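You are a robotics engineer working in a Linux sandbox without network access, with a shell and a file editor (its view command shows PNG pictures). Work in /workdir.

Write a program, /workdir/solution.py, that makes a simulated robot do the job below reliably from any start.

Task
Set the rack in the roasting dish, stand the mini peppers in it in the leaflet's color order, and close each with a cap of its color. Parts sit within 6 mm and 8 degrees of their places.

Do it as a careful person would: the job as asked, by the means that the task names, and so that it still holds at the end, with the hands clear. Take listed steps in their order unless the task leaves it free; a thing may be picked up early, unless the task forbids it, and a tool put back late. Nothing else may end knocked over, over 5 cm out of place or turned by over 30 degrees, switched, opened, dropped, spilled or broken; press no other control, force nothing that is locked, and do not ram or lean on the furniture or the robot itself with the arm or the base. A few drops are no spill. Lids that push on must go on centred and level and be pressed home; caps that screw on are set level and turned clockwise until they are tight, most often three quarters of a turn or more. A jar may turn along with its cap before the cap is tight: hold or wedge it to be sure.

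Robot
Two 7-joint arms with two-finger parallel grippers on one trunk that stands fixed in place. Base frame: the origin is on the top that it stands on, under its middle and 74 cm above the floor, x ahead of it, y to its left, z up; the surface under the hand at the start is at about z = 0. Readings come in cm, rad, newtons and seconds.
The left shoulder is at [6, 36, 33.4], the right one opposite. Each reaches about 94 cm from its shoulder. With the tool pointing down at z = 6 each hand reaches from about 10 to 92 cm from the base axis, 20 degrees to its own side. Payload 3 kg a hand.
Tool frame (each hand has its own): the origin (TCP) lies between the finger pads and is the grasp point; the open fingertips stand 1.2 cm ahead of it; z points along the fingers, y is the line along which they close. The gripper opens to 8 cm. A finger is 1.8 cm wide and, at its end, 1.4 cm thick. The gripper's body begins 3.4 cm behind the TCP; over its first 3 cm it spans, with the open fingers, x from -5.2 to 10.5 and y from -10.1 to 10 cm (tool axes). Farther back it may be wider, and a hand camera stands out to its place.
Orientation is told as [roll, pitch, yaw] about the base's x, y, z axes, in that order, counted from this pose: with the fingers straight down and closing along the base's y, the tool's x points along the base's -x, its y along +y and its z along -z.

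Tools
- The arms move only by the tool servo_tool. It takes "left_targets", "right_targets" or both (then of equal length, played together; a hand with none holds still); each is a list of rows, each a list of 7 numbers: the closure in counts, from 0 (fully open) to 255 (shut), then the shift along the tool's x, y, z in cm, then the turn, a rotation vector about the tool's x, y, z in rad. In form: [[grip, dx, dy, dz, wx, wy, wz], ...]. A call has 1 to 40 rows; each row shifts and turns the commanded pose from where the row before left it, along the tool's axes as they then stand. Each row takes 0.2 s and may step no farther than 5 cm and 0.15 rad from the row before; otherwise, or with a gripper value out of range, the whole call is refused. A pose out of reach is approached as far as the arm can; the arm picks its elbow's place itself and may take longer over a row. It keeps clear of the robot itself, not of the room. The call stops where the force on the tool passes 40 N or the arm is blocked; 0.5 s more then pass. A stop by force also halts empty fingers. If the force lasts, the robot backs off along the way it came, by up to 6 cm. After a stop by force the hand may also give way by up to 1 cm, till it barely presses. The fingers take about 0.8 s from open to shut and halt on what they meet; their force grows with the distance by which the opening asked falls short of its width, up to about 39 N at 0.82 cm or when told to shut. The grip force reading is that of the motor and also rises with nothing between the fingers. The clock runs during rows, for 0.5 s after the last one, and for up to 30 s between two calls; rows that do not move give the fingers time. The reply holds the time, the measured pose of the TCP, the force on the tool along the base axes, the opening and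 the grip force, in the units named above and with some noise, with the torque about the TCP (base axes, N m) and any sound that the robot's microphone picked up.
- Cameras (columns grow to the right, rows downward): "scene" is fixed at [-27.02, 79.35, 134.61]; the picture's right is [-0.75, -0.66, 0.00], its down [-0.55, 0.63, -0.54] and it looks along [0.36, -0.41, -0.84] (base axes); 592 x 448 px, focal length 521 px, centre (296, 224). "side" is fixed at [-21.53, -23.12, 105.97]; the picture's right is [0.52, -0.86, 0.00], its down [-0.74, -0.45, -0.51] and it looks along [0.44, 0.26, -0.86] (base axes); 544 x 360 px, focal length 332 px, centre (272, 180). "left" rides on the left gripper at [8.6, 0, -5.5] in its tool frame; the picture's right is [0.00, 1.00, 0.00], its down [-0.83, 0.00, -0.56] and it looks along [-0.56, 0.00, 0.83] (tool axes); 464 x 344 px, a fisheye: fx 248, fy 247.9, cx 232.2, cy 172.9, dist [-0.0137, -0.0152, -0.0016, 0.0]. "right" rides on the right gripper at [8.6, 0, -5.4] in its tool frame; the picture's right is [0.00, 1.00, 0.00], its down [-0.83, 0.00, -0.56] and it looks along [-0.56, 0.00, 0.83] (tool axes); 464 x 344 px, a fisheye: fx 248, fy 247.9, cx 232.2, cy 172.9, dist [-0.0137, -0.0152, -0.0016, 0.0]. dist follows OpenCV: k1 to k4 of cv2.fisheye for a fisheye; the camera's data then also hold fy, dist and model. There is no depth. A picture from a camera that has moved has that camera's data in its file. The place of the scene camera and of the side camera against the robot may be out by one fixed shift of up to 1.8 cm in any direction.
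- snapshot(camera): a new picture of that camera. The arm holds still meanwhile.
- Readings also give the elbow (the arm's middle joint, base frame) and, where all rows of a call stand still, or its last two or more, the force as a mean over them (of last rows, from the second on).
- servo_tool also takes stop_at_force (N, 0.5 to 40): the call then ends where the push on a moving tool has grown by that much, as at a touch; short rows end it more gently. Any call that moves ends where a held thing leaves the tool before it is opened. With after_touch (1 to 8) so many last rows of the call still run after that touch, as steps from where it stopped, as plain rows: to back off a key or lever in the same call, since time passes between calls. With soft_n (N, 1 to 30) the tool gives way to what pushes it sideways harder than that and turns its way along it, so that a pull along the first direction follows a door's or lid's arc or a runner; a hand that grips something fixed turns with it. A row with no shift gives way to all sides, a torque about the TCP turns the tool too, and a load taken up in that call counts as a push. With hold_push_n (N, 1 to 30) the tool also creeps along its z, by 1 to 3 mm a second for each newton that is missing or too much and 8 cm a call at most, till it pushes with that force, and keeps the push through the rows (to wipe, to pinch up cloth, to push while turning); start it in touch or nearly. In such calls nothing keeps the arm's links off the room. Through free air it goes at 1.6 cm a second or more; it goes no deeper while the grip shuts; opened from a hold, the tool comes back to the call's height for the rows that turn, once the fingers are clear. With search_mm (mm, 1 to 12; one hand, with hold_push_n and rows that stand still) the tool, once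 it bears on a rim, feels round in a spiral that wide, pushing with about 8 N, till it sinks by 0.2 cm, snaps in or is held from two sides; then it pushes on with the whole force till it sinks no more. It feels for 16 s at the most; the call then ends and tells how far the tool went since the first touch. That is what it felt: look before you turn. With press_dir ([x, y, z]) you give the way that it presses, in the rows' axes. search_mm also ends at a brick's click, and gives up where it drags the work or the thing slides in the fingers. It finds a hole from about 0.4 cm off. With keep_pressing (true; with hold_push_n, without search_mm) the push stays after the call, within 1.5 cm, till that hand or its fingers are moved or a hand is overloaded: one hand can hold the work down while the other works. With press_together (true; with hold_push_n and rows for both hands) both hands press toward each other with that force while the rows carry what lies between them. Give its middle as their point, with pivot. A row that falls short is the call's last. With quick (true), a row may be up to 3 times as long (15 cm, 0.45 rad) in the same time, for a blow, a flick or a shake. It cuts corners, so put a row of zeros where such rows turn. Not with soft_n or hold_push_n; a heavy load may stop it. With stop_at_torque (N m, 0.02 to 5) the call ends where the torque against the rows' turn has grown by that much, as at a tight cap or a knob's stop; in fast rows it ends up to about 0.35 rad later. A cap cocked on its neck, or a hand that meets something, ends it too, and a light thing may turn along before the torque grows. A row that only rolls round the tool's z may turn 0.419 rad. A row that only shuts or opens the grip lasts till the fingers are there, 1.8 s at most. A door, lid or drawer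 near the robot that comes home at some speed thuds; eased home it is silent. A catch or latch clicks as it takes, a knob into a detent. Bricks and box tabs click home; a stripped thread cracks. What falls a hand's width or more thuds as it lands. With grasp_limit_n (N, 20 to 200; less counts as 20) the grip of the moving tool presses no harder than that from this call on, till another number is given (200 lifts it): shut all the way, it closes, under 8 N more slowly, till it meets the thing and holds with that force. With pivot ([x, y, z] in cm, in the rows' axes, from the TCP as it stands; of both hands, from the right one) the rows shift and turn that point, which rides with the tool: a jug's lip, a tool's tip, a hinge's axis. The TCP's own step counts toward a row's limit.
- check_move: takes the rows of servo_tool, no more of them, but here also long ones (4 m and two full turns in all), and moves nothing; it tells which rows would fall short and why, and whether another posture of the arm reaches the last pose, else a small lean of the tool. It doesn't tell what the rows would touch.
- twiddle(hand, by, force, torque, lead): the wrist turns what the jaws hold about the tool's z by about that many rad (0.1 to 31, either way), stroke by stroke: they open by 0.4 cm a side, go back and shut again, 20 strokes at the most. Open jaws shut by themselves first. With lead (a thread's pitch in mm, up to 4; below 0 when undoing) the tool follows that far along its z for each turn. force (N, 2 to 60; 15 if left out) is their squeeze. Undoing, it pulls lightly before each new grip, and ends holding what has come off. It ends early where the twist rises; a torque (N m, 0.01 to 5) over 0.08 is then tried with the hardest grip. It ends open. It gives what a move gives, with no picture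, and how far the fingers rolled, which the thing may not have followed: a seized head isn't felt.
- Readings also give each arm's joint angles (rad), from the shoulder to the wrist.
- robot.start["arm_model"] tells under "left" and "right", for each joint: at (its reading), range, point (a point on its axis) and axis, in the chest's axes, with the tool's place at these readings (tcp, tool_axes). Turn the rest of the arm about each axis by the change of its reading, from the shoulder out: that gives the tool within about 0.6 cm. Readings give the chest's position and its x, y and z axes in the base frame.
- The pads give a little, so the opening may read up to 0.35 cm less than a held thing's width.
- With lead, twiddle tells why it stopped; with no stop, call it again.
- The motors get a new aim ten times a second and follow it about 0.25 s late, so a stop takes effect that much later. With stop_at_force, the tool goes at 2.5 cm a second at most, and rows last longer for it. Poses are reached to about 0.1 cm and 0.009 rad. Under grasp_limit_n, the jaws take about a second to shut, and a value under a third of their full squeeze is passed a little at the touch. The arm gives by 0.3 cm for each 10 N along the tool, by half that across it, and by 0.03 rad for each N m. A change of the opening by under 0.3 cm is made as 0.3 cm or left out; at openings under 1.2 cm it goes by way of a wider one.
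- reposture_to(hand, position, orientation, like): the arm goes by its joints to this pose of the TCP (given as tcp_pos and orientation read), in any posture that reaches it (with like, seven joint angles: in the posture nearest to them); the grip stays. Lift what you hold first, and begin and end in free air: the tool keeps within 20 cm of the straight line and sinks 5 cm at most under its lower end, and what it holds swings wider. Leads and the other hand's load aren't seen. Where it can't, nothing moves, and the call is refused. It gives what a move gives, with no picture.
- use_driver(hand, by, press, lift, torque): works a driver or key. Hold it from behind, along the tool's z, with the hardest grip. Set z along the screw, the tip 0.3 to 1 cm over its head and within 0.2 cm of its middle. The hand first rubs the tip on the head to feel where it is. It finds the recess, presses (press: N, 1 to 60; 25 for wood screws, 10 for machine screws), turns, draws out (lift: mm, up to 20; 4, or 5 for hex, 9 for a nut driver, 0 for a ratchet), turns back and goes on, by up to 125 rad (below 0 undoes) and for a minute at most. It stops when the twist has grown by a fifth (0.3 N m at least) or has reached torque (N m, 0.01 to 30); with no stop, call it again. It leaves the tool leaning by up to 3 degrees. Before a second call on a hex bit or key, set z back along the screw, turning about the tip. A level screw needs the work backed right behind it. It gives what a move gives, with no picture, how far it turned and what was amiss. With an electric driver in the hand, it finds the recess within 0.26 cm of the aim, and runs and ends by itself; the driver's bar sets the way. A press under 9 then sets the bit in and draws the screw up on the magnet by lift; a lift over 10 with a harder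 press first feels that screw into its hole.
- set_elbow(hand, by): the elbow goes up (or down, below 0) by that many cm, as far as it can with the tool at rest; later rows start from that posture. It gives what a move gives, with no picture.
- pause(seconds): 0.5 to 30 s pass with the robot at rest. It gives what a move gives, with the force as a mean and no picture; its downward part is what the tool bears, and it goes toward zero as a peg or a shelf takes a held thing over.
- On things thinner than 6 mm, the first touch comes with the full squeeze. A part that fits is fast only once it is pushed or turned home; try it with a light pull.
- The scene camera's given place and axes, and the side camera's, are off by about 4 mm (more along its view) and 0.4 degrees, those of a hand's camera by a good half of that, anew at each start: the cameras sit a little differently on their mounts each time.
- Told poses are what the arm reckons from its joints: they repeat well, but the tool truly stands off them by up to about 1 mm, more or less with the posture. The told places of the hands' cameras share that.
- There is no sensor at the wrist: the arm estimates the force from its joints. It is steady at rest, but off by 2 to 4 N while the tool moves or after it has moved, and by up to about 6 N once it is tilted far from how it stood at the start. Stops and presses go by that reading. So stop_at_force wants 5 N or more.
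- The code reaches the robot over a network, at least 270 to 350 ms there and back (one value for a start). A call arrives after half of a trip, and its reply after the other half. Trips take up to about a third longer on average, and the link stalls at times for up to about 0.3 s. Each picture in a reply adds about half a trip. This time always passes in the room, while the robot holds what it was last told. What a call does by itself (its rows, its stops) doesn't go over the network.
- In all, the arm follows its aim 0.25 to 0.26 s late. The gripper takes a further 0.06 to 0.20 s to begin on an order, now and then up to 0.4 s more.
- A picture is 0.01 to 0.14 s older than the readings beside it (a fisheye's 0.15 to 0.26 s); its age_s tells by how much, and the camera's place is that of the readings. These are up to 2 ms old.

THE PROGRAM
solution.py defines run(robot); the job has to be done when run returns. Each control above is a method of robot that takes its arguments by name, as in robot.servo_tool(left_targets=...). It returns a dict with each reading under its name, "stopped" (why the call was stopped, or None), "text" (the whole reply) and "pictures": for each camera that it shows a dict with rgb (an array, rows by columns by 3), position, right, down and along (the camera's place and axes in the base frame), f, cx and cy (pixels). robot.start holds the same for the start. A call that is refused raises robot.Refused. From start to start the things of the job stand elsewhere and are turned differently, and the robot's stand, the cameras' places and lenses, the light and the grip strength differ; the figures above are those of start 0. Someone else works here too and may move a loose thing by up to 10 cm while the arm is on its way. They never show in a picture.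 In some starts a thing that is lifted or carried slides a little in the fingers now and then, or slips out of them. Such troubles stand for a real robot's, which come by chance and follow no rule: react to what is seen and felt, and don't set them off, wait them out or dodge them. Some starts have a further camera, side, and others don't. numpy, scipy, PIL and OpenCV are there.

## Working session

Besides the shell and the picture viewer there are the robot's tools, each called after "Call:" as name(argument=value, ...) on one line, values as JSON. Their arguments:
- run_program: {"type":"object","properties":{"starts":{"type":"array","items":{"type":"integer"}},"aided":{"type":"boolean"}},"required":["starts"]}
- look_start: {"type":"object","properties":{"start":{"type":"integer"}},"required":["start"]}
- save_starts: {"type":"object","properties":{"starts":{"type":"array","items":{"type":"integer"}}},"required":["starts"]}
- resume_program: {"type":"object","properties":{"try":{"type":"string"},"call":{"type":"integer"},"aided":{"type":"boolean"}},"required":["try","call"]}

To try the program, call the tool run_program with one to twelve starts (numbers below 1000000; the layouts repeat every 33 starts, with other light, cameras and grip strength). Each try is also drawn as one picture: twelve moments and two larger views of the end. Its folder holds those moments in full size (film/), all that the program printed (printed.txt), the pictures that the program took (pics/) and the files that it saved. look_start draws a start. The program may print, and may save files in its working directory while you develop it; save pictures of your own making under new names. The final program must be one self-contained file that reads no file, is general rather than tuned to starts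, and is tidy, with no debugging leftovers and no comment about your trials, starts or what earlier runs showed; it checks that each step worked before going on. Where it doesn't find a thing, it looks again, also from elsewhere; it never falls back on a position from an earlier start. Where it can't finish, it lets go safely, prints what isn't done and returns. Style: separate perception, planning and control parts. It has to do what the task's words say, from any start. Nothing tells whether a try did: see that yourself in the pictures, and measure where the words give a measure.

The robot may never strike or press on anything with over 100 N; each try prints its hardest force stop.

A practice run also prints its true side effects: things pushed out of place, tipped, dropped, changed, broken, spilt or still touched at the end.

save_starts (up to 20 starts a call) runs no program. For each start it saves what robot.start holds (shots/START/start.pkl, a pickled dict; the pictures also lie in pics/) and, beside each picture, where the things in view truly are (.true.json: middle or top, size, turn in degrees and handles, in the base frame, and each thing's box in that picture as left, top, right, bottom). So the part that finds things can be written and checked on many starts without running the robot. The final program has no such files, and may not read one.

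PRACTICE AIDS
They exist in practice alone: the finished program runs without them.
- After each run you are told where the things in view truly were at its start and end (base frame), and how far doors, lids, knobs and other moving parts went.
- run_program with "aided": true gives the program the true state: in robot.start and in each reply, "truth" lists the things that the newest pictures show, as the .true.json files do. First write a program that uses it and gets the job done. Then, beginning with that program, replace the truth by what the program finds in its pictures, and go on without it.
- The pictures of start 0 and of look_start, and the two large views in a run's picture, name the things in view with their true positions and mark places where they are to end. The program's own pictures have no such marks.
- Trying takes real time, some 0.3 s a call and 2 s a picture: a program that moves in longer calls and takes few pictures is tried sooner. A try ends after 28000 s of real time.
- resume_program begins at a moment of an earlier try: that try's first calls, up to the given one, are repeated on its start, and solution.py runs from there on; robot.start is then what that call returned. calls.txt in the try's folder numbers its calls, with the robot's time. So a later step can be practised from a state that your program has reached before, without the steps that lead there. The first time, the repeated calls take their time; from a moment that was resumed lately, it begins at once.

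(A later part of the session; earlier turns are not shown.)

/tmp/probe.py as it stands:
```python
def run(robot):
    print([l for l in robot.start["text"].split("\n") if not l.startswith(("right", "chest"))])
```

Call:
resume_program(try="043_start339", call=50)

```text
start 339: the program ran to its end; ended at 102 s after 0 calls; force stops 1, the hardest at 40 N; side effects: roaster rack is still touched; picture: runs/053_start339/film.png
truly, at the start (base frame, cm): cream roasting dish middle [32.5, 18.3, 1.7], turned -87.0 degrees; steel pepper rack middle [27.9, 57.6, 2.5], turned -93.0 degrees; red mini pepper middle [24.7, -18.5, 3.8], turned -90.0 degrees; red pepper cap middle [57.8, 54.0, 2.1], turned -12.0 degrees; yellow mini pepper middle [35.8, -6.9, 3.8], turned -98.0 degrees; yellow pepper cap middle [42.7, 45.5, 2.9], turned -63.0 degrees; green mini pepper middle [25.7, -26.3, 3.8], turned 84.0 degrees; green pepper cap middle [46.5, 73.1, 2.9], turned -160.0 degrees; orange mini pepper middle [16.0, -17.8, 2.8], turned -97.0 degrees; orange pepper cap middle [52.0, 62.4, 2.9], turned 30.0 degrees; orange mini pepper middle [40.2, -19.3, 2.8], turned 81.0 degrees; orange pepper cap middle [54.8, 44.7, 2.9], turned -121.0 degrees; green mini pepper middle [20.2, -7.8, 3.8], turned 165.0 degrees; green pepper cap middle [46.3, 53.8, 2.9], turned -71.0 degrees; yellow mini pepper middle [32.0, -36.6, 3.8], turned 77.0 degrees; yellow pepper cap middle [55.4, 76.1, 2.3], turned -78.0 degrees
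truly, at the end (base frame, cm): cream roasting dish middle [32.5, 18.3, 1.7], turned -87.0 degrees; steel pepper rack middle [32.5, 18.3, 2.9], turned -87.0 degrees; red mini pepper middle [24.7, -18.5, 3.8], turned -90.0 degrees; red pepper cap middle [57.8, 54.0, 2.1], turned -12.0 degrees; yellow mini pepper middle [35.8, -6.9, 3.8], turned -98.0 degrees; yellow pepper cap middle [42.7, 45.5, 2.9], turned -63.0 degrees; green mini pepper middle [25.7, -26.3, 3.8], turned 84.0 degrees; green pepper cap middle [46.5, 73.1, 2.9], turned -160.0 degrees; orange mini pepper middle [16.0, -17.8, 2.8], turned -97.0 degrees; orange pepper cap middle [52.0, 62.4, 2.9], turned 30.0 degrees; orange mini pepper middle [40.2, -19.3, 2.8], turned 81.0 degrees; orange pepper cap middle [54.8, 44.7, 2.9], turned -121.0 degrees; green mini pepper middle [20.2, -7.8, 3.8], turned 165.0 degrees; green pepper cap middle [46.3, 53.8, 2.9], turned -71.0 degrees; yellow mini pepper middle [32.0, -36.6, 3.8], turned 77.0 degrees; yellow pepper cap middle [55.4, 76.1, 2.3], turned -78.0 degrees
['t: 101.6', 'left_tcp_pos: [32.47, 18.27, 4.75]', 'left_orientation: [-0.003, 0.166, 0.052]', 'left_ft_force: [1.3, 0.6, 1.4]', 'left_torque: [0.11, 0.02, -0.11]', 'left_finger_gap: 1.76', 'left_grasp_force: 39.4', 'left_joint angles: [0.01, 0.171, 0.515, 2.866, 0.035, 0.264, 0.543]', 'left_elbow: [18.39, 31.81, 63.3]', "left joints allow a turn about the tool's z of: [5.061, -1.745]", 'stops so far: 1, the hardest at 40 N', 'stopped in row 18 (left hand): the force on the tool passed its limit at 40 N (the readings are from after the stop); the commanded pose is now the measured one']
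```

```bash
cd /workdir; cp solution.py /tmp/probe.py; cp /tmp/final_v2.py solution.py; cat runs/052*/printed.txt runs/053*/printed.txt
```

```text
['t: 86.0', 'left_tcp_pos: [27.86, 57.65, 4.36]', 'left_orientation: [0.0, 0.176, -0.054]', 'left_ft_force: [0.7, 0.6, 1.8]', 'left_mean force: [0.98, 0.7, 1.88]', 'left_torque: [0.18, 0.09, -0.03]', 'left_finger_gap: 1.76', 'left_grasp_force: 39.0', 'left_joint angles: [-0.304, 0.164, -0.449, 2.896, -0.251, 0.227, -0.555]', 'left_elbow: [16.79, 43.1, 63.4]', "left joints allow a turn about the tool's z of: [3.316, -3.665]"]
['t: 101.6', 'left_tcp_pos: [32.47, 18.27, 4.75]', 'left_orientation: [-0.003, 0.166, 0.052]', 'left_ft_force: [1.3, 0.6, 1.4]', 'left_torque: [0.11, 0.02, -0.11]', 'left_finger_gap: 1.76', 'left_grasp_force: 39.4', 'left_joint angles: [0.01, 0.171, 0.515, 2.866, 0.035, 0.264, 0.543]', 'left_elbow: [18.39, 31.81, 63.3]', "left joints allow a turn about the tool's z of: [5.061, -1.745]", 'stops so far: 1, the hardest at 40 N', 'stopped in row 18 (left hand): the force on the tool passed its limit at 40 N (the readings are from after the stop); the commanded pose is now the measured one']
```

```bash
cd /workdir; ls dev; cat dev/logwrap.py | cut -c1-220; cat dev/ov.py | cut -c1-200 | head -40; ls runs | cut -c1-3 | uniq -c | tail -22 | tr '\n' ' '; ls runs/042_start322; df -h . | tail -1; nproc
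```

```text
base.py
bias.pkl
bias.py
build.py
bump.py
cam.py
caps.py
cock.py
cock2.py
colstat.py
data.py
drag.py
drop.py
e1.py
e2.py
e3.py
e4.py
e5.py
e6.py
e7.py
e8.py
ed.py
ends.py
evalone.py
evalparts.py
fitrule.py
fitshape.py
heights.py
hits.sh
insp.py
judge.py
kin.py
labels.py
lint.py
logwrap.py
maps.py
mksurv.py
mlp.py
mont.py
mounts.pkl
ov.py
parts.pkl
q.py
q2.py
relrack.py
rp.py
scatter.py
showlog.py
sol.py
stray.py
summ.py
surv.py
survtest.py
t1.py
t2.py
tr.sh
wb.py
wire.py
worlds.pkl
x.py
import pickle as _pk, time as _tm, traceback as _tb, builtins as _bi
_run = run
_OUT = []
def _t(*a):
    _OUT.append('#%d t%.0f c%.0f ' % (LOG.n, LOG.state['t'], _tm.process_time() - _T0) + ' '.join(str(x) for x in a))
def print(*a):
    _t('PRINT', *a); _bi.print('#%d' % LOG.n, *a)
def _r(x, n=1): return np.round(np.asarray(x, float), n).tolist()
def _p(p): return '%s c%s tilt%.0f s%.2f v%d' % (p, _r(p.centre, 2), np.degrees(tilt_of(p.pose)), p.score, len(p.views)) + ('' if p.proven else ' UNPROVEN')
def _stop(s): return '%s tcp%s z%s cost%.1f' % (s.hand, _r(s.tool[:3, 3]), _r(s.tool[:3, 2], 2), s.cost)
class _Logged:
    def __init__(s, r):
        s._r = r; s.start = r.start; s.Refused = r.Refused; s.log = []; s.state = r.start; s.n = 0; s.worlds = {}; s.qs = {}; s.likes = {}
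    def __getattr__(s, name):
        def call(**kw):
            s.n += 1
            if 'like' in kw: s.likes[s.n] = kw['like']
            try: rep = getattr(s._r, name)(**kw)
            except s.Refused as e:
                _t('REFUSED', name, kw.get('hand'), _r(kw.get('position', 0)), _r(kw.get('like', 0), 2), e); raise
            if 'left_tcp_pos' in rep: s.state = rep; s.qs[s.n] = {h: rep[h + '_joint angles'] for h in HANDS}
            h = kw.get('hand') or kw.get('camera') or ('left' if 'left_targets' in kw else 'right')
            if name != 'snapshot':
                _t('  ', name[:5], h, _r(rep[h + '_tcp_pos'], 2), 'gap', rep[h + '_finger_gap'], 'F', _r(rep[h + '_ft_force']),
                   {k: v for k, v in kw.items() if k not in ('left_targets', 'right_targets', 'hand', 'position', 'orientation', 'like')} or '',
                   'dq%s' % _r(np.array(rep[h + '_joint angles']) - kw['like'], 1) if 'like' in kw and np.abs(np.array(rep[h + '_joint angles']) - kw['like']).max() > 0.15 else '',
                   'STOP ' + rep['stopped'][:150] if rep.get('stopped') else '')
            extra = [l for l in rep['text'].split('\n') if not l.startswith(('left', 'right', 'chest', 't:', 'head', 'taken', 'stopped', 'stops so far', 'hardest press'))]
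            if extra: _t('TEXT', extra)
            if name == 'snapshot':
                rep['state'] = {k: v for k, v in s.state.items() if k not in ('pictures', 'truth', 'text', 'arm_model')}
                s.log.append(('#%d' % s.n, kw['camera'], rep))
            return rep
        return call
def _wrap(cls, name, before=None, after=None):
    f = getattr(cls, name)
    def g(self, *a, **k):
        m = before and before(self, *a, **k)
        if m is not None: _t(name, m)
        out = f(self, *a, **k)
        if after:
            m = after(self, out, *a, **k)
            if m is not None: _t(name, '->', m)
        return out
    setattr(cls, name, g)
def _dump(job):
    w = job.world
    return dict(corner=w.corner, leaflet=w.leaflet, order=w.order, dish=w.dish, rack=w.rack, boards=list(w.boards), mounts=dict(job.mounts),
                parts=[(p.shape.name, p.colour, p.pose, p.score, len(p.views)) for p in w.parts],
                load=job.load and (job.load.part.shape.name, job.load.part.colour, job.carried().pose, job.load.part.score))
def _after_look(job, view, *a, **k):
    LOG.worlds[len(LOG.log) - 1] = _dump(job); w = job.world
    m = 'pic%d %dP %dC dish%s' % (len(LOG.log) - 1, sum(p.shape is PEPPER for p in w.parts), sum(p.shape is CAP for p in w.parts), _r([*w.dish[:2, 3], np.degrees(yaw_of(w.dish))], 2))
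    if w.rack is not None: m += ' rack%s' % _r([*w.rack[:3, 3], np.degrees(yaw_of(w.rack))], 2)
    if job.load: m += ' LOAD ' + _p(job.carried()) + ' intool%s' % _r(job.load.in_tool[:3, 3], 2)
    return m
_wrap(Job, 'take_in', after=_after_look)
_wrap(Job, 'clear_up', before=lambda j: str(j.world.doubts) + _after_look(j, None) if j.world.doubts else None)
_wrap(Job, 'survey', after=lambda j, o: '\n   '.join([str(j.world.order)] + [_p(p) for p in j.world.parts]))
_wrap(Job, 'take', before=lambda j, t, *a: _p(t.part) + ' | ' + _stop(t.pick) + ' | ' + _stop(t.place))
_wrap(Job, 'release', before=lambda j, *a: _p(j.carried()))
_wrap(Job, 'plan_place', after=lambda j, o, *a: _stop(o) if o else 'None')
_wrap(Job, 'search', before=lambda j, *a: '')
_wrap(Planner, 'next_move', after=lambda j, o, *a: o and '%s hole %s cost %.1f' % (o.transfer.part, o.hole, o.transfer.cost))
_wrap(Job, 'stand_back', before=lambda j: '\n   '.join([''] + [_p(p) for p in j.world.parts]))
def run(robot):
    global LOG, _T0
    LOG = _Logged(robot); _T0 = _tm.process_time()
    try: _run(LOG)
    except Exception: print(_tb.format_exc()[-1200:])
    finally:
        _pk.dump(dict(start=robot.start, log=LOG.log, worlds=LOG.worlds, qs=LOG.qs, likes=LOG.likes), open('log.pkl', 'wb')); open('trace.txt', 'w').write('\n'.join(_OUT) + '\n')
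        _bi.print('cpu %.0f' % (_tm.process_time() - _T0), 'pics', len(LOG.log), 't', LOG.state['t'], 'MB', __import__('resource').getrusage(0).ru_maxrss >> 10)
"""ov.py RUN cols scale idx... : pictures with the believed world drawn in"""
import sys,pickle,numpy as np,cv2
sys.path.insert(0,'/workdir/dev')
import data; from data import S,dots,bright; from mont import mont
SH={'pepper':S.PEPPER,'cap':S.CAP,'rack':S.RACK}
_c={}
def getlog(run):
    if run not in _c: _c[run]=pickle.load(open(f'/workdir/runs/{run}/log.pkl','rb'))
    return _c[run]
def mkworld(d):
    W=S.World(corner=d['corner'],leaflet=d['leaflet'],order=d['order'],dish=d['dish'],rack=d['rack'],boards=list(d['boards']))
    W.parts=[S.Part(SH[s],c,T,[],sc) for s,c,T,sc,n in d['parts']]
    return W
def worldat(D,i):
    ks=[k for k in D['worlds'] if k<=i]; return D['worlds'][max(ks) if ks else min(D['worlds'])]
def mkview(D,i):
    t,h,r=D['log'][i];st=r['state'];d=worldat(D,i)
    if 'casts' not in D: D['casts']={k:[S.View(q['pictures'][k],k,data.tool_of(q['state'],k),8,np.eye(4)).cast for t2,k2,q in D['log'][:30] if k2==k] for k in S.HANDS}
    v=S.View(r['pictures'][h],h,data.tool_of(st,h),st[h+'_finger_gap'],d['mounts'][h],(),D['casts'][h]);v.bgr=np.dstack(v.maps["rgb"][::-1]).astype(np.uint8);v.tag=t;v.state=st
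    return v
COL={'red':(255,0,255),'orange':(0,200,255),'yellow':(255,255,255),'green':(255,255,0)}
def draw(W,v,load=None,sc=2):
    im=cv2.resize(bright(v.bgr),None,fx=sc,fy=sc,interpolation=cv2.INTER_CUBIC)
    if W.dish is not None: dots(im,v.project(S.DISH_EDGES.at(W.dish)[0]),(255,0,0),sc)
    if W.rack is not None: dots(im,v.project(S.RACK_EDGES.at(W.rack)[0]),(0,255,0),sc)
    for p in W.parts+([load] if load else []):
        if p.shape is S.RACK: dots(im,v.project(S.RACK_EDGES.at(p.pose)[0]),(0,255,0),sc);continue
        if S.dot(S.unit(p.centre-v.eye),v.frame[:3,2])<0.3: continue
        for pts,l in S.pieces(W,p,v.eye): dots(im,v.project(S.contour(v,pts,24)[0]),COL[p.colour],sc,0.8)
        u=v.project(p.centre)*sc;cv2.putText(im,'%s%.2f'%(p.shape.name[0],p.score),(int(u[0])-18,int(u[1])),0,0.42,(255,255,255),1,cv2.LINE_AA)
    return im
def show(run,idx,cols,scale,out='/workdir/view/a.png'):
    D=getlog(run);ims=[]
    for i in idx:
        d=worldat(D,i);W=mkworld(d);l=d['load']
        ims.append(draw(W,mkview(D,i),l and S.Part(SH[l[0]],l[1],l[2],[],l[3])))
    mont(ims,cols,out,scale/2,[f'{i} {D["log"][i][0]} {D["log"][i][1]}' for i in idx])
if __name__=='__main__': show(sys.argv[1],[int(a) for a in sys.argv[4:]],int(sys.argv[2]),float(sys.argv[3]))
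     11 032      11 033       8 034       7 035       8 036       8 037       9 038      11 039      11 040       3 041      11 042      11 043       1 044       1 045       1 046       1 047       1 048       1 049       1 050       1 051       1 052       1 053 calls.txt
film
film.png
log.pkl
pics
printed.txt
solution.py
trace.txt
/dev/vda        252G   18G   64G  22% /
2
```

```bash
cd /workdir; cat src/30_parts*
```

```text
# ----------------------------------------------------------------------------------------------
# Perception: peppers and caps
# ----------------------------------------------------------------------------------------------

AT_REST = springs((3.0, 3.0, 0.25), (0.12, 0.12, 0.6))
IN_A_HOLE = springs((3.0, 3.0, 0.02), (0.005, 0.005, 0.6))
ON_A_PEPPER = springs((0.5, 0.5, 0.3), (0.15, 0.15, 0.6))
NO_MATCH, FAIR_MATCH, GOOD_MATCH = 0.3, 0.68, 0.8
SIGHT_RANGE, CLOSE_RANGE, VIEWS_KEPT = 55.0, 38.0, 3
CROSS = cv2.getStructuringElement(cv2.MORPH_CROSS, (3, 3))


@lru_cache
def mesh(profile, lobes=0.0):
    ring = circle(40) * (1 + lobes * np.cos(np.arange(40) * 4 * 2 * np.pi / 40))[:, None]
    return np.vstack([ring * radius + (0, 0, height) for height, radius in profile])


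def body_points(part):
    extra = [mesh(PLUG), mesh(STEM)] if part.shape is CAP else []
    return apply(part.pose, np.vstack([mesh(part.shape.profile, LOBES)] + extra))


def pieces(world, part, eye):
    """What is seen of a part, as convex pieces from back to front: (points, colour label)."""
    label, eye = LABELS[part.colour], to_local(part.pose, eye)
    skin = apply(part.pose, mesh(part.shape.profile, LOBES))
    if part.shape is CAP:
        plug, calyx, stem = (apply(part.pose, mesh(profile)) for profile in (PLUG, CALYX, STEM))
        if eye[2] < PLUG[1][0]:
            return [(stem, UNSURE), (skin, label), (plug, DULL)]
        return [(skin, label), (calyx, GREEN if label == GREEN else DULL), (stem, UNSURE)]
    if world.over_the_rack(part.centre):
        skin[:, 2] = np.maximum(skin[:, 2], world.rack[2, 3] + RACK_TOP)
    if unit(eye - (0, 0, PEPPER_HEIGHT))[2] < 0.25:
        return [(skin, label)]
    return [(skin, label), (apply(part.pose, mesh(MOUTH, LOBES)), HOLLOW)]


def contour(view, points, count):
    """Evenly spaced points on the outline of a convex piece, and the ways out of it."""
    pixels = view.project(points)
    hull = cv2.convexHull(pixels.astype(np.float32), returnPoints=False)[:, 0]
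    hull = np.r_[hull, hull[0]]
    run = np.r_[0, np.cumsum(np.linalg.norm(np.diff(pixels[hull], axis=0), axis=1))]
    spots = np.stack([np.interp((np.arange(count) + 0.5) * run[-1] / count, run, column)
                      for column in points[hull].T], -1)
    along = np.diff(points[hull], axis=0)[np.searchsorted(run, (np.arange(count) + 0.5) * run[-1] / count) - 1]
    normals = unit(np.cross(along, spots - view.eye))
    return spots, normals * np.sign(dot(normals, spots - points.mean(0)))[:, None]


class Backdrop:
    """One picture as the setting of one part: the other parts behind it, and all that hides it."""

    def __init__(self, world, view, part, others):
        self.world, self.view = world, view
        self.behind, self.hidden = np.full(view.blind.shape, DULL, np.uint8), view.blind | view.carried
        sight, distance = unit(part.centre - view.eye), np.linalg.norm(part.centre - view.eye)
        for other in sorted(others, key=lambda other: -np.linalg.norm(other.centre - view.eye)):
            offset = other.centre - view.eye
            if dot(unit(offset), sight) < np.cos(min(12 / np.linalg.norm(offset), 1.0)):
                continue
            for points, label in pieces(world, other, view.eye):
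                if np.linalg.norm(offset) < distance:
                    view.fill(self.hidden, points, 1)
                else:
                    view.fill(self.behind, points, label)
        if world.dish is not None and within(world.dish, np.add(DISH_HALF, 5.0), part.centre):
            self.hide_behind_dish(part)

    def hide_behind_dish(self, part):
        dish, corner = self.world.dish, np.array([*DISH_HALF, DISH_RIM])
        spot, eye = to_local(dish, part.centre), to_local(dish, self.view.eye)
        if np.any((np.abs(spot) > corner) & (eye * np.sign(spot) < corner)):
            nearby = np.clip(spot + grid((-5, 5), (-5, 5), (-9, 9)), corner * (-1, -1, 0), corner)
            self.view.fill(self.hidden, apply(dish, nearby), 1)

    def visible_share(self, part):
        offset = part.centre - self.view.eye
        if np.linalg.norm(offset) > SIGHT_RANGE or self.view.screened(part.centre):
            return 0.0
        return 1 - lookup(self.hidden, self.view.project(body_points(part)), outside=1).mean()

    def labels(self, drawn):
        image = self.behind.copy()
        for points, label in drawn:
            self.view.fill(image, points, label)
        return image

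    def edges(self, part, reach):
        drawn = pieces(self.world, part, self.view.eye)
        image = self.labels(drawn)
        outlines = [contour(self.view, points, int(8 * np.ptp(points, axis=0).max()))
                    for points, label in drawn if label != UNSURE]
        points, normals = (np.vstack(column) for column in zip(*outlines))
        pixels = self.view.project(points)
        across = 2.0 * unit(self.view.project(points + 0.1 * normals) - pixels)
        inside, outside = lookup(image, pixels - across), lookup(image, pixels + across)
        keep = (inside != outside) & (np.maximum(inside, outside) != UNSURE)
        keep &= lookup(self.hidden, pixels - across, 1) + lookup(self.hidden, pixels + across, 1) == 0
        if keep.sum() < 6:
            return None
        points, normals, inside, outside = points[keep], normals[keep], inside[keep], outside[keep]
        on_top = to_local(part.pose, points)[:, 2] > PEPPER_HEIGHT - 0.1
        on_rim = on_top & (drawn[-1][1] == HOLLOW) & (inside != HOLLOW)

        def contrast(spots):
            fall = np.zeros((UNSURE,) + spots.shape[:2])
            for label in {*inside, *outside} - {DULL, HOLLOW}:
                fall[label] = falls(self.view.maps["colours"][label], spots) / 3
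            signal = fall[inside, np.arange(len(spots))] - fall[outside, np.arange(len(spots))]
            darkening = falls(self.view.maps["bright"], spots) / 2
            signal[on_rim] = np.maximum(signal, darkening)[on_rim]
            if reach < 0.7:
                signal[inside == HOLLOW] = -darkening[inside == HOLLOW]
            return signal

        return find_edges(self.view, points, normals, reach, contrast)

    def match(self, part):
        """The overlap of the part's skin with its colour in the picture, from 0 to 1."""
        label, drawn = LABELS[part.colour], pieces(self.world, part, self.view.eye)
        own, near, rim = (np.zeros_like(self.hidden) for _ in range(3))
        for points, _ in drawn:
            self.view.fill(own, points, 1)
            self.view.fill(near, points + 0.4 * (points - points.mean(0)), 1)
        if drawn[-1][1] == HOLLOW:
            self.view.fill(rim, apply(part.pose, mesh(PEPPER.profile[-1:], LOBES)), 1)
        image = self.labels(drawn)
        crisp = cv2.morphologyEx(image, cv2.MORPH_GRADIENT, CROSS) == 0
        spots = np.nonzero(near & ~self.hidden & (own | (self.behind == DULL)) & (image != UNSURE) & crisp)
        skin, hollow, on_rim = image[spots] == label, image[spots] == HOLLOW, (rim[spots] > 0) & (image[spots] == label)
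        colour, bright = self.view.maps["colours"][label][spots], self.view.maps["bright"][spots]
        seen, stray = ramp(colour, 0.15, 0.6), ramp(colour, 0.4, 0.9) * (1 - 0.5 * own[spots])
        doubt = ramp(seen[skin].sum() / (skin.sum() + 1), 0.05, 0.25)
        if hollow.sum() > 10 and on_rim.sum() > 10:
            shade = np.median(bright[hollow])
            seen[on_rim] = np.maximum(seen, 0.85 * ramp(bright - shade, 0.3, 0.6))[on_rim]
            stray[hollow] *= ramp(bright[hollow] - np.median(bright[on_rim]), -0.45, -0.15)
            doubt *= 0.6 + 0.4 * ramp(np.median(bright[on_rim]) - shade, 0.0, 0.25)
        stem = self.view.maps["colours"][GREEN][(image == UNSURE) & (own > self.hidden)]
        if len(stem) > 20:
            doubt *= 0.6 + 0.4 * ramp(stem.mean(), 0.0, 0.08)
        return doubt * seen[skin].sum() / (skin.sum() + stray[~skin].sum() + 1)

    def tint(self, part):
        """Above 0 for an orange skin and below for a red one, told by its least glaring pixels."""
        skin = np.zeros_like(self.hidden)
        for points, label in pieces(self.world, part, self.view.eye):
            self.view.fill(skin, points, label == WARM)
        u, v = self.view.maps["chroma"][:, skin > self.hidden]
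        if len(u) < 50:
            return 0.0
        pure = u + v >= np.percentile(u + v, 70)
        return np.clip(np.mean(v[pure] - 0.6 * (u[pure] - 0.6)) - 0.08, -0.1, 0.1) * min(len(u), 1500)


def rest_levels(world, part, spot):
    """The heights at which the part's lowest point may rest near that spot."""
    ring = spot + 1.5 * circle(8)
    levels = np.zeros(len(ring))
    for half, board in world.boards:
        levels[within(board, half, ring)] = BOARD_TOP
    if world.dish is not None:
        levels[within(world.dish, DISH_HALF, ring)] = DISH_FLOOR
    levels = set(levels)
    if world.over_the_rack(spot):
        may_sink = world.over_a_hole(spot) if part.shape is CAP else abs(part.pose[2, 2]) > 0.5
        levels = (levels if may_sink else set()) | {world.rack[2, 3] + RACK_TOP}
    for other in world.parts:
        distance, rim = np.linalg.norm(other.centre[:2] - spot[:2]), other.pose[2, 3] + PEPPER_HEIGHT
        if part.shape is CAP and other.shape is PEPPER and tilt_of(other.pose) < 0.25 and distance < 3.6:
            levels |= {rim, rim - PLUG[1][0]} if distance < 2.6 else {rim}
    return np.array(sorted(levels))


def settled(world, part, T):
    """The pose, drawn toward a height and a tilt at which the part rests if it is near them."""
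    def attraction(misses, width):
        miss = misses[np.argmin(np.abs(misses))]
        return miss / (1 + (miss / width) ** 4)

    lowest = min(body_points(replace(part, pose=T))[::2], key=itemgetter(2))
    drop = attraction(rest_levels(world, part, lowest) - lowest[2], 0.9)
    tip = attraction(np.array(part.shape.rests) - tilt_of(T), 0.15)
    return nudged(T, np.r_[0, 0, drop, tip * unit(np.cross(UP, T[:3, 2]))])


def level_or_cocked(pepper, T, was_cocked):
    """The pose of a cap on a pepper, from a fit. Off its seat, its plug rides on the rim and tips it back."""
    seat = apply(atop(pepper), [CAP.middle * UP])[0]
    miss = apply(T, [CAP.middle * UP])[0] - seat
    astray = (miss - 2.0 * T[:3, 2]) * (1, 1, 0)
    middle = seat + miss * (1, 1, 0)
    if np.linalg.norm(astray) + 0.6 * miss[2] < (0.3 if was_cocked else 0.57):
        return pose(middle - CAP.middle * UP, turn(UP, yaw_of(T)))
    axis = unit(UP - 0.25 * unit(astray))
    return axis_pose(middle + 0.1 * UP - CAP.middle * axis, axis)


def fit_part(part, backdrops, reaches, anchor=None, stiffness=AT_REST, slack=1.0):
    """The part moved onto its edges in the pictures, and scored by the last of them."""
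    def gather(T, reach):
        found = [backdrop.edges(replace(part, pose=T), reach) for backdrop in backdrops]
        return [edges for edges in found if edges is not None]

    def standing(T):
        return flat_pose(*T[:2, 3], yaw_of(T), DISH_FLOOR)

    def closing(T):
        return pose(atop(pepper)[:3, 3], turn(UP, yaw_of(T)))

    world = backdrops[0].world
    pepper = None if anchor else world.pepper_under(part)
    if pepper:
        anchor, stiffness = closing, ON_A_PEPPER
    elif anchor is None and world.in_a_hole(part):
        anchor, stiffness = standing, IN_A_HOLE
    T = fit_pose(part.pose, gather, anchor or partial(settled, world, part), stiffness / slack, reaches)
    fitted = replace(part, pose=level_or_cocked(pepper, T, tilt_of(part.pose) > 0.2) if pepper else T,
                     views=[backdrop.view for backdrop in backdrops])
    fitted.score = backdrops[-1].match(fitted)
    return fitted


def corroborate(world, part, others, earlier):
    """Sharpen a part found in one picture by the earlier ones that agree. Also gives its merit."""
    chosen = [Backdrop(world, part.views[-1], part, others)]
    single = part.score
    for view in sorted(earlier, key=lambda view: np.linalg.norm(view.eye - part.centre)):
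        backdrop = Backdrop(world, view, part, others)
        if (len(chosen) == VIEWS_KEPT or any(np.linalg.norm(view.eye - b.view.eye) < 3.0 for b in chosen)
                or backdrop.visible_share(part) < 0.6 or backdrop.match(part) < NO_MATCH):
            continue
        joint = fit_part(part, [backdrop] + chosen, (0.8, 0.5, 0.4, 0.3))
        if joint.score > single - 0.05 and backdrop.match(joint) > FAIR_MATCH:
            part, chosen = joint, [backdrop] + chosen
            part.proven |= min(joint.score, backdrop.match(joint)) > GOOD_MATCH
    return part, sum(backdrop.match(part) - 0.5 for backdrop in chosen)


def guesses(world, view, pixel, colour):
    """Every way in which a pepper or a cap could rest with its middle at that pixel, and its odds."""
    ways = [(PEPPER, 0.0, 1, 0.0), (PEPPER, PEPPER.rests[1], 8, -0.01), (PEPPER, np.pi, 1, -0.06),
            (CAP, 0.0, 1, 0.0), (CAP, CAP.rests[2], 5, -0.06)]
    if world.over_the_rack(spot := view.meet(pixel, 4.5)):
        ways.append((PEPPER, PEPPER_LEAN, 6, 0.1) if world.over_a_hole(spot, 2.5) else (CAP, CAP_LEAN, 6, 0.1))
    for shape, tilt, count, odds in ways:
        for heading in circle(count):
            part = Part(shape, colour, axis_pose((0, 0, 0), np.sin(tilt) * heading + np.cos(tilt) * UP))
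            above = part.centre[2] - body_points(part)[:, 2].min()
            levels = {level for z in (above, above + 5) for level in rest_levels(world, part, view.meet(pixel, z))}
            for level in levels:
                shift = view.meet(pixel, level + above) - part.centre
                yield replace(part, pose=pose(shift) @ part.pose), odds


def identify(world, view, pixel, colour, others, earlier):
    """The part that best explains a patch of colour, or None."""
    tried = [(part, odds) for part, odds in guesses(world, view, pixel, colour)]
    backdrop = Backdrop(world, view, tried[0][0], others)
    if backdrop.visible_share(tried[0][0]) < 0.5:
        return None
    tried = [(fit_part(part, [backdrop], (1.2, 0.8, 0.5)), odds) for part, odds in tried]
    finalists = []
    for part, odds in sorted(tried, key=lambda entry: -entry[0].credit - entry[1])[:4]:
        part = fit_part(part, [backdrop], (0.5, 0.4, 0.3))
        if part.score > FAIR_MATCH - 0.1:
            part, merit = corroborate(world, part, others, earlier)
            finalists.append((part, merit + odds + part.credit - part.score))
    part = max(finalists, key=itemgetter(1), default=(None,))[0]
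    if part is None or part.score < FAIR_MATCH:
        return None
    part.add_tint(backdrop.tint(part))
    return part


def mark(view, mask, world, parts):
    """Paint the parts, a little enlarged, into a mask of the picture."""
    for part in parts:
        for points, _ in pieces(world, part, view.eye) if view.faces(part.centre) else ():
            view.fill(mask, points + 0.12 * (points - points.mean(0)), 1)
    return mask


def patches(world, view, parts):
    """The middles and colours of the patches that none of the parts explains, the biggest first."""
    taken, found = mark(view, view.blind | view.carried, world, parts), []
    for colour, strength in zip(("red", "yellow", "green"), view.maps["colours"]):
        mask = ((strength > 0.5) & (taken == 0)).astype(np.uint8)
        filled = np.zeros_like(mask)
        for outline in cv2.findContours(cv2.morphologyEx(mask, cv2.MORPH_CLOSE, np.ones((3, 3))),
                                        cv2.RETR_EXTERNAL, cv2.CHAIN_APPROX_SIMPLE)[0]:
            hull = cv2.convexHull(outline)
            span = np.linalg.norm(view.meet(outline[0, 0], 3.0) - view.eye) / view.focal[0]
            cv2.drawContours(filled, [hull if cv2.contourArea(hull) * span ** 2 < 36 else outline], -1, 1, cv2.FILLED)
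        depth = cv2.GaussianBlur(cv2.distanceTransform(np.pad(filled, 1), cv2.DIST_L2, 5)[1:-1, 1:-1], (0, 0), 2)
        while depth.max() > 4:
            row, column = np.unravel_index(np.argmax(depth), depth.shape)
            radius, pixel = float(depth[row, column]), np.array([column, row], float)
            spot = view.meet(pixel, 3.0)
            size = radius * np.linalg.norm(spot - view.eye) / view.focal[0]
            disc = cv2.circle(np.zeros_like(mask), (int(column), int(row)), int(1.6 * radius), 1, cv2.FILLED) > 0
            depth[disc] = 0
            if size > 1.1 and np.sum(disc & (mask > 0)) > 0.7 * radius ** 2 and spot[0] < world.corner[0] + 3:
                found.append((size, pixel, colour))
    return [entry[1:] for entry in sorted(found, key=lambda entry: -entry[0])]


def review(world, view, part, earlier):
    """Hold a known part against a new picture, and sharpen its pose. Gives whether it is still there."""
    others = world.without(part).parts
    backdrop = Backdrop(world, view, part, others)
    distance = np.linalg.norm(view.eye - part.centre)
    if (backdrop.visible_share(part) < 0.7 or world.is_capped(part)
            or (world.pepper_under(part) and distance > CLOSE_RANGE)):
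        return True
    seen_closer = any(1.5 * np.linalg.norm(old.eye - part.centre) < distance for old in part.views[-1:])
    fresh = fit_part(part, [backdrop], (0.8, 0.5, 0.4, 0.3))
    if fresh.score < NO_MATCH:
        return False
    matches = fresh.score >= max(FAIR_MATCH, min(part.score, 0.85) - 0.12)
    rival = None
    if (not matches or fresh.oddness > 0.5) and not (seen_closer or world.in_a_hole(part) or world.pepper_under(part)):
        rival = identify(world, view, view.project(fresh.centre), part.colour, others, [*earlier, *part.views])
    if rival and rival.credit > fresh.credit + 0.1 and rival.score > GOOD_MATCH:
        part.become(rival)
    elif matches:
        if not (seen_closer and len(part.views) > 1):
            part.become(corroborate(world, fresh, others, part.views)[0])
        part.add_tint(backdrop.tint(fresh))
    else:
        part.score += (0.2 if seen_closer or world.in_a_hole(part) else 0.5) * (fresh.score - part.score)
    return part.score > FAIR_MATCH - 0.08


def cap_on(world, view, pepper):
    """The cap that the picture shows in place of a pepper's open mouth, or None."""
    caps = [Part(CAP, colour, atop(pepper), tint=pepper.tint) for colour in COLOURS
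            if colour == pepper.colour or LABELS[colour] != LABELS[pepper.colour] and colour != "orange"]
    backdrop = Backdrop(world, view, caps[0], world.parts)
    if np.linalg.norm(pepper.centre - view.eye) > CLOSE_RANGE or backdrop.visible_share(caps[0]) < 0.9:
        return None
    cap = fit_part(max(caps, key=backdrop.match), [backdrop], (0.8, 0.5, 0.4, 0.3))
    return cap if cap.score > 0.9 else None


def check_caps(world, views):
    """Fit each cap that sits on a pepper anew, to all the pictures at once."""
    for cap in filter(world.pepper_under, world.parts):
        backdrops = [Backdrop(world, view, cap, world.without(cap).parts) for view in views]
        seen = fit_part(replace(cap, pose=atop(world.pepper_under(cap))), backdrops, (0.8, 0.5, 0.4, 0.3), slack=2.0)
        cap.pose, cap.views = seen.pose, seen.views


def update_parts(world, view, earlier, dish_confirmed=True):
    """Bring the known parts in line with a new picture: confirm, move, drop and add them."""
    for pepper in [part for part in world.parts if world.in_a_hole(part) and not world.is_capped(part)]:
        cap = cap_on(world, view, pepper)
        world.parts += [cap] if cap else []
    for part in sorted(world.parts, key=lambda part: np.linalg.norm(part.centre - view.eye)):
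        if review(world, view, part, earlier):
            continue
        if world.in_dish(part) and not dish_confirmed:
            world.doubts.add("dish")
            return
        world.parts.remove(part)
        earlier = [*earlier, *part.views]
    for pixel, colour in patches(world, view, world.parts):
        part = identify(world, view, pixel, colour, world.parts, earlier)
        rivals = [other for other in world.parts if part and overlap(part, other)]
        if part and all(part.score > rival.score and not world.is_capped(rival) for rival in rivals):
            world.parts = [other for other in world.parts if other not in rivals] + [part]


def overlap(part, other):
    return np.linalg.norm(part.centre - other.centre) < (3.8 if part.shape is other.shape is PEPPER else 2.3)
```

```bash
cd /workdir; cp -r src /tmp/src_v2; cat dev/ed.py; grep -n "\.width\|find_in_hand\|def clings" -n src/*; sed -n '/^def find_in_hand/,$p' src/35_eyes.py; cat dev/stray.py | cut -c1-200
```

```text
def sub(f,a,b,n=1):
    f='/workdir/'+f;s=open(f).read(); assert s.count(a)>=1,(f,a); open(f,'w').write(s.replace(a,b) if n==0 else s.replace(a,b,n))
def between(f,a,b,new):
    """replace from the start of a up to (not including) b"""
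    f='/workdir/'+f;s=open(f).read();i=s.index(a);j=s.index(b,i) if b else len(s);open(f,'w').write(s[:i]+new+s[j:])
src/35_eyes.py:119:def find_in_hand(world, view, part):
src/35_eyes.py:157:def clings(world, view, part):
src/60_transfer.py:31:    return Grips((SPINS[:, None] @ grips.tools).reshape(-1, 4, 4), grips.width, np.tile(grips.costs, len(SPINS)))
src/60_transfer.py:171:                    for stop in self.stops(world, hand, poses, grips.tools @ skew, grips.width + play, rise)]
src/60_transfer.py:209:        return any(any(self.places(world, hand, part, grips.tools, grips.width, goals))
src/60_transfer.py:221:                places = self.places(world, hand, part, grips.tools[usable], grips.width, goals) if usable else ()
src/60_transfer.py:225:                        best, least = Transfer(part, picks[j], place, grips.width, cost), cost
src/80_job.py:123:        if not self.control.lost_hold() and self.control.gap(self.load.hand) > 0.5 * self.load.width:
src/80_job.py:145:            seen = find_in_hand(self.world, view, self.carried())
src/80_job.py:321:        if not -0.7 - 0.7 * abs(endwise) < gap - transfer.width < 0.3:
src/80_job.py:323:        sunk = (transfer.width - gap) * endwise
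src/80_job.py:342:        return self.planner().place(self.world, load.hand, load.part, np.linalg.inv(load.in_tool), load.width, goals)
src/80_job.py:386:            if self.control.close(load.hand, SQUEEZE[part.shape]) > 0.5 * load.width:
def find_in_hand(world, view, part):
    """A carried part as the picture of the hand that holds it shows it; it may have slid or swung."""
    if part.shape is RACK:
        stiffness = springs((0.4, 0.4, 0.4), (0.05, 0.05, 0.1))

        def fit(start):
            T = refine_outline(RACK_EDGES_ANYWHERE, [view], start, stiffness, (1.0, 0.7, 0.5, 0.3, 0.2, 0.2))
            return replace(part, pose=T, score=support(RACK_EDGES_ANYWHERE, [view], T))

        return best_after_slides(fit, view.tool, part.pose, (0, 0.6), (0, -0.12, 0.12), enough=0.8)

    stiffness = springs((0.3, 0.1, 0.3), (0.1, 0.25, 0.1), view.tool[:3, :3])
    spin = np.r_[0, 0, 0, part.pose[:3, 2]]
    stiffness -= 0.98 * np.outer(stiffness @ spin, stiffness @ spin) / (spin @ stiffness @ spin)
    backdrop = Backdrop(replace(world, rack=None), view, part, world.parts)

    def fit(start):
        reaches = (0.8, 0.6, 0.4, 0.3, 0.2, 0.2)
        return fit_part(replace(part, pose=start), [backdrop], reaches, lambda _: start, stiffness)

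    drops = (0, 0.7, 1.4, 2.1) if part.shape is PEPPER else (0, 0.5)
    seen = best_after_slides(fit, view.tool, part.pose, drops, (0, -0.3, 0.3), enough=0.9)
    seen.add_tint(backdrop.tint(seen) * (seen.score > FAIR_MATCH))
    return seen


def best_after_slides(fit, tool, T, drops, swings, enough):
    """The fit from a held pose or, if clearly better, from where a slide in the fingers would leave it."""
    best = None
    for swing, drop in grid(swings, drops):
        seen = fit(raised(tool @ pose(rotation=turn((0, 1, 0), swing)) @ np.linalg.inv(tool) @ T, -drop))
        if best is None or seen.score > best.score + 0.05:
            best = seen
        if best.score > enough:
            break
    return best


def clings(world, view, part):
    """Whether a part that was let go is still where the hand held it, on one finger or the other."""
    backdrop = Backdrop(replace(world, rack=None), view, part, [])
    return part.shape is not RACK and any(
        backdrop.match(replace(part, pose=pose(side * view.tool[:3, 1]) @ part.pose)) > 0.6 for side in (-0.6, 0, 0.6))


def mark_carried(view, part):
    """Rule the carried part out of a picture, so that it isn't taken for something on the table."""
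    points = grid(*[(-half - 0.3, half + 0.3) for half in RACK_HALF], (0, RACK_TOP))
    if part.shape is RACK:
        points = apply(part.pose, np.linspace(points[:, None], points[None], 9).reshape(-1, 3))
    else:
        points = part.centre + 1.15 * (body_points(part) - part.centre)
    if view.faces(part.centre):
        view.fill(view.carried, points, 1)


from rp import *
import signal
from multiprocessing import Pool
def one(a):
    run,xy=a;out=[]
    W,P=setup(run);p=near(W,*xy);D=getlog(run);n=len(D['log'])
    rec=[]
    if "278" in run or "280" in run: W.parts.remove(p)
    for i in range(n-8,n):
        v=mkview(D,i);S.update_parts(W,v,rec);rec=rec[-3:]+[v]
    p=near(W,*xy);out.append('%s %s %s tilt %.0f s%.2f %s'%(run,p,p.centre,np.degrees(S.tilt_of(p.pose)),p.score,p.proven))
    def stop(*a): raise TimeoutError
    signal.signal(signal.SIGALRM,stop);signal.alarm(120)
    try:
      for k in range(20):
        if not W.undone(): break
        t=time.process_time();P.known_picks={};m=P.next_move(W)
        if m is None: out.append('  none %.0fs'%(time.process_time()-t));break
        q=m.transfer.part;c=q.centre;q.pose=S.come_to_rest(q,m.transfer.place.part_pose) if m.aside is not None else m.transfer.place.part_pose
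        out.append('  %s %s -> %s tilt %.0f hole %s cost %.1f %.0fs'%(q,c,q.centre,np.degrees(S.tilt_of(q.pose)),m.hole,m.transfer.cost,time.process_time()-t))
    except TimeoutError: out.append('TIMEOUT')
    signal.alarm(0)
    return '\n'.join(out+[str(W.undone())])
with Pool(2) as p:
    for r in p.imap(one,(('035_start277',(26.4,33.8)),('035_start278',(32.4,8.2)),('035_start280',(35.2,23.3)),('034_start267',(32.8,18.6)))): print(r)
```

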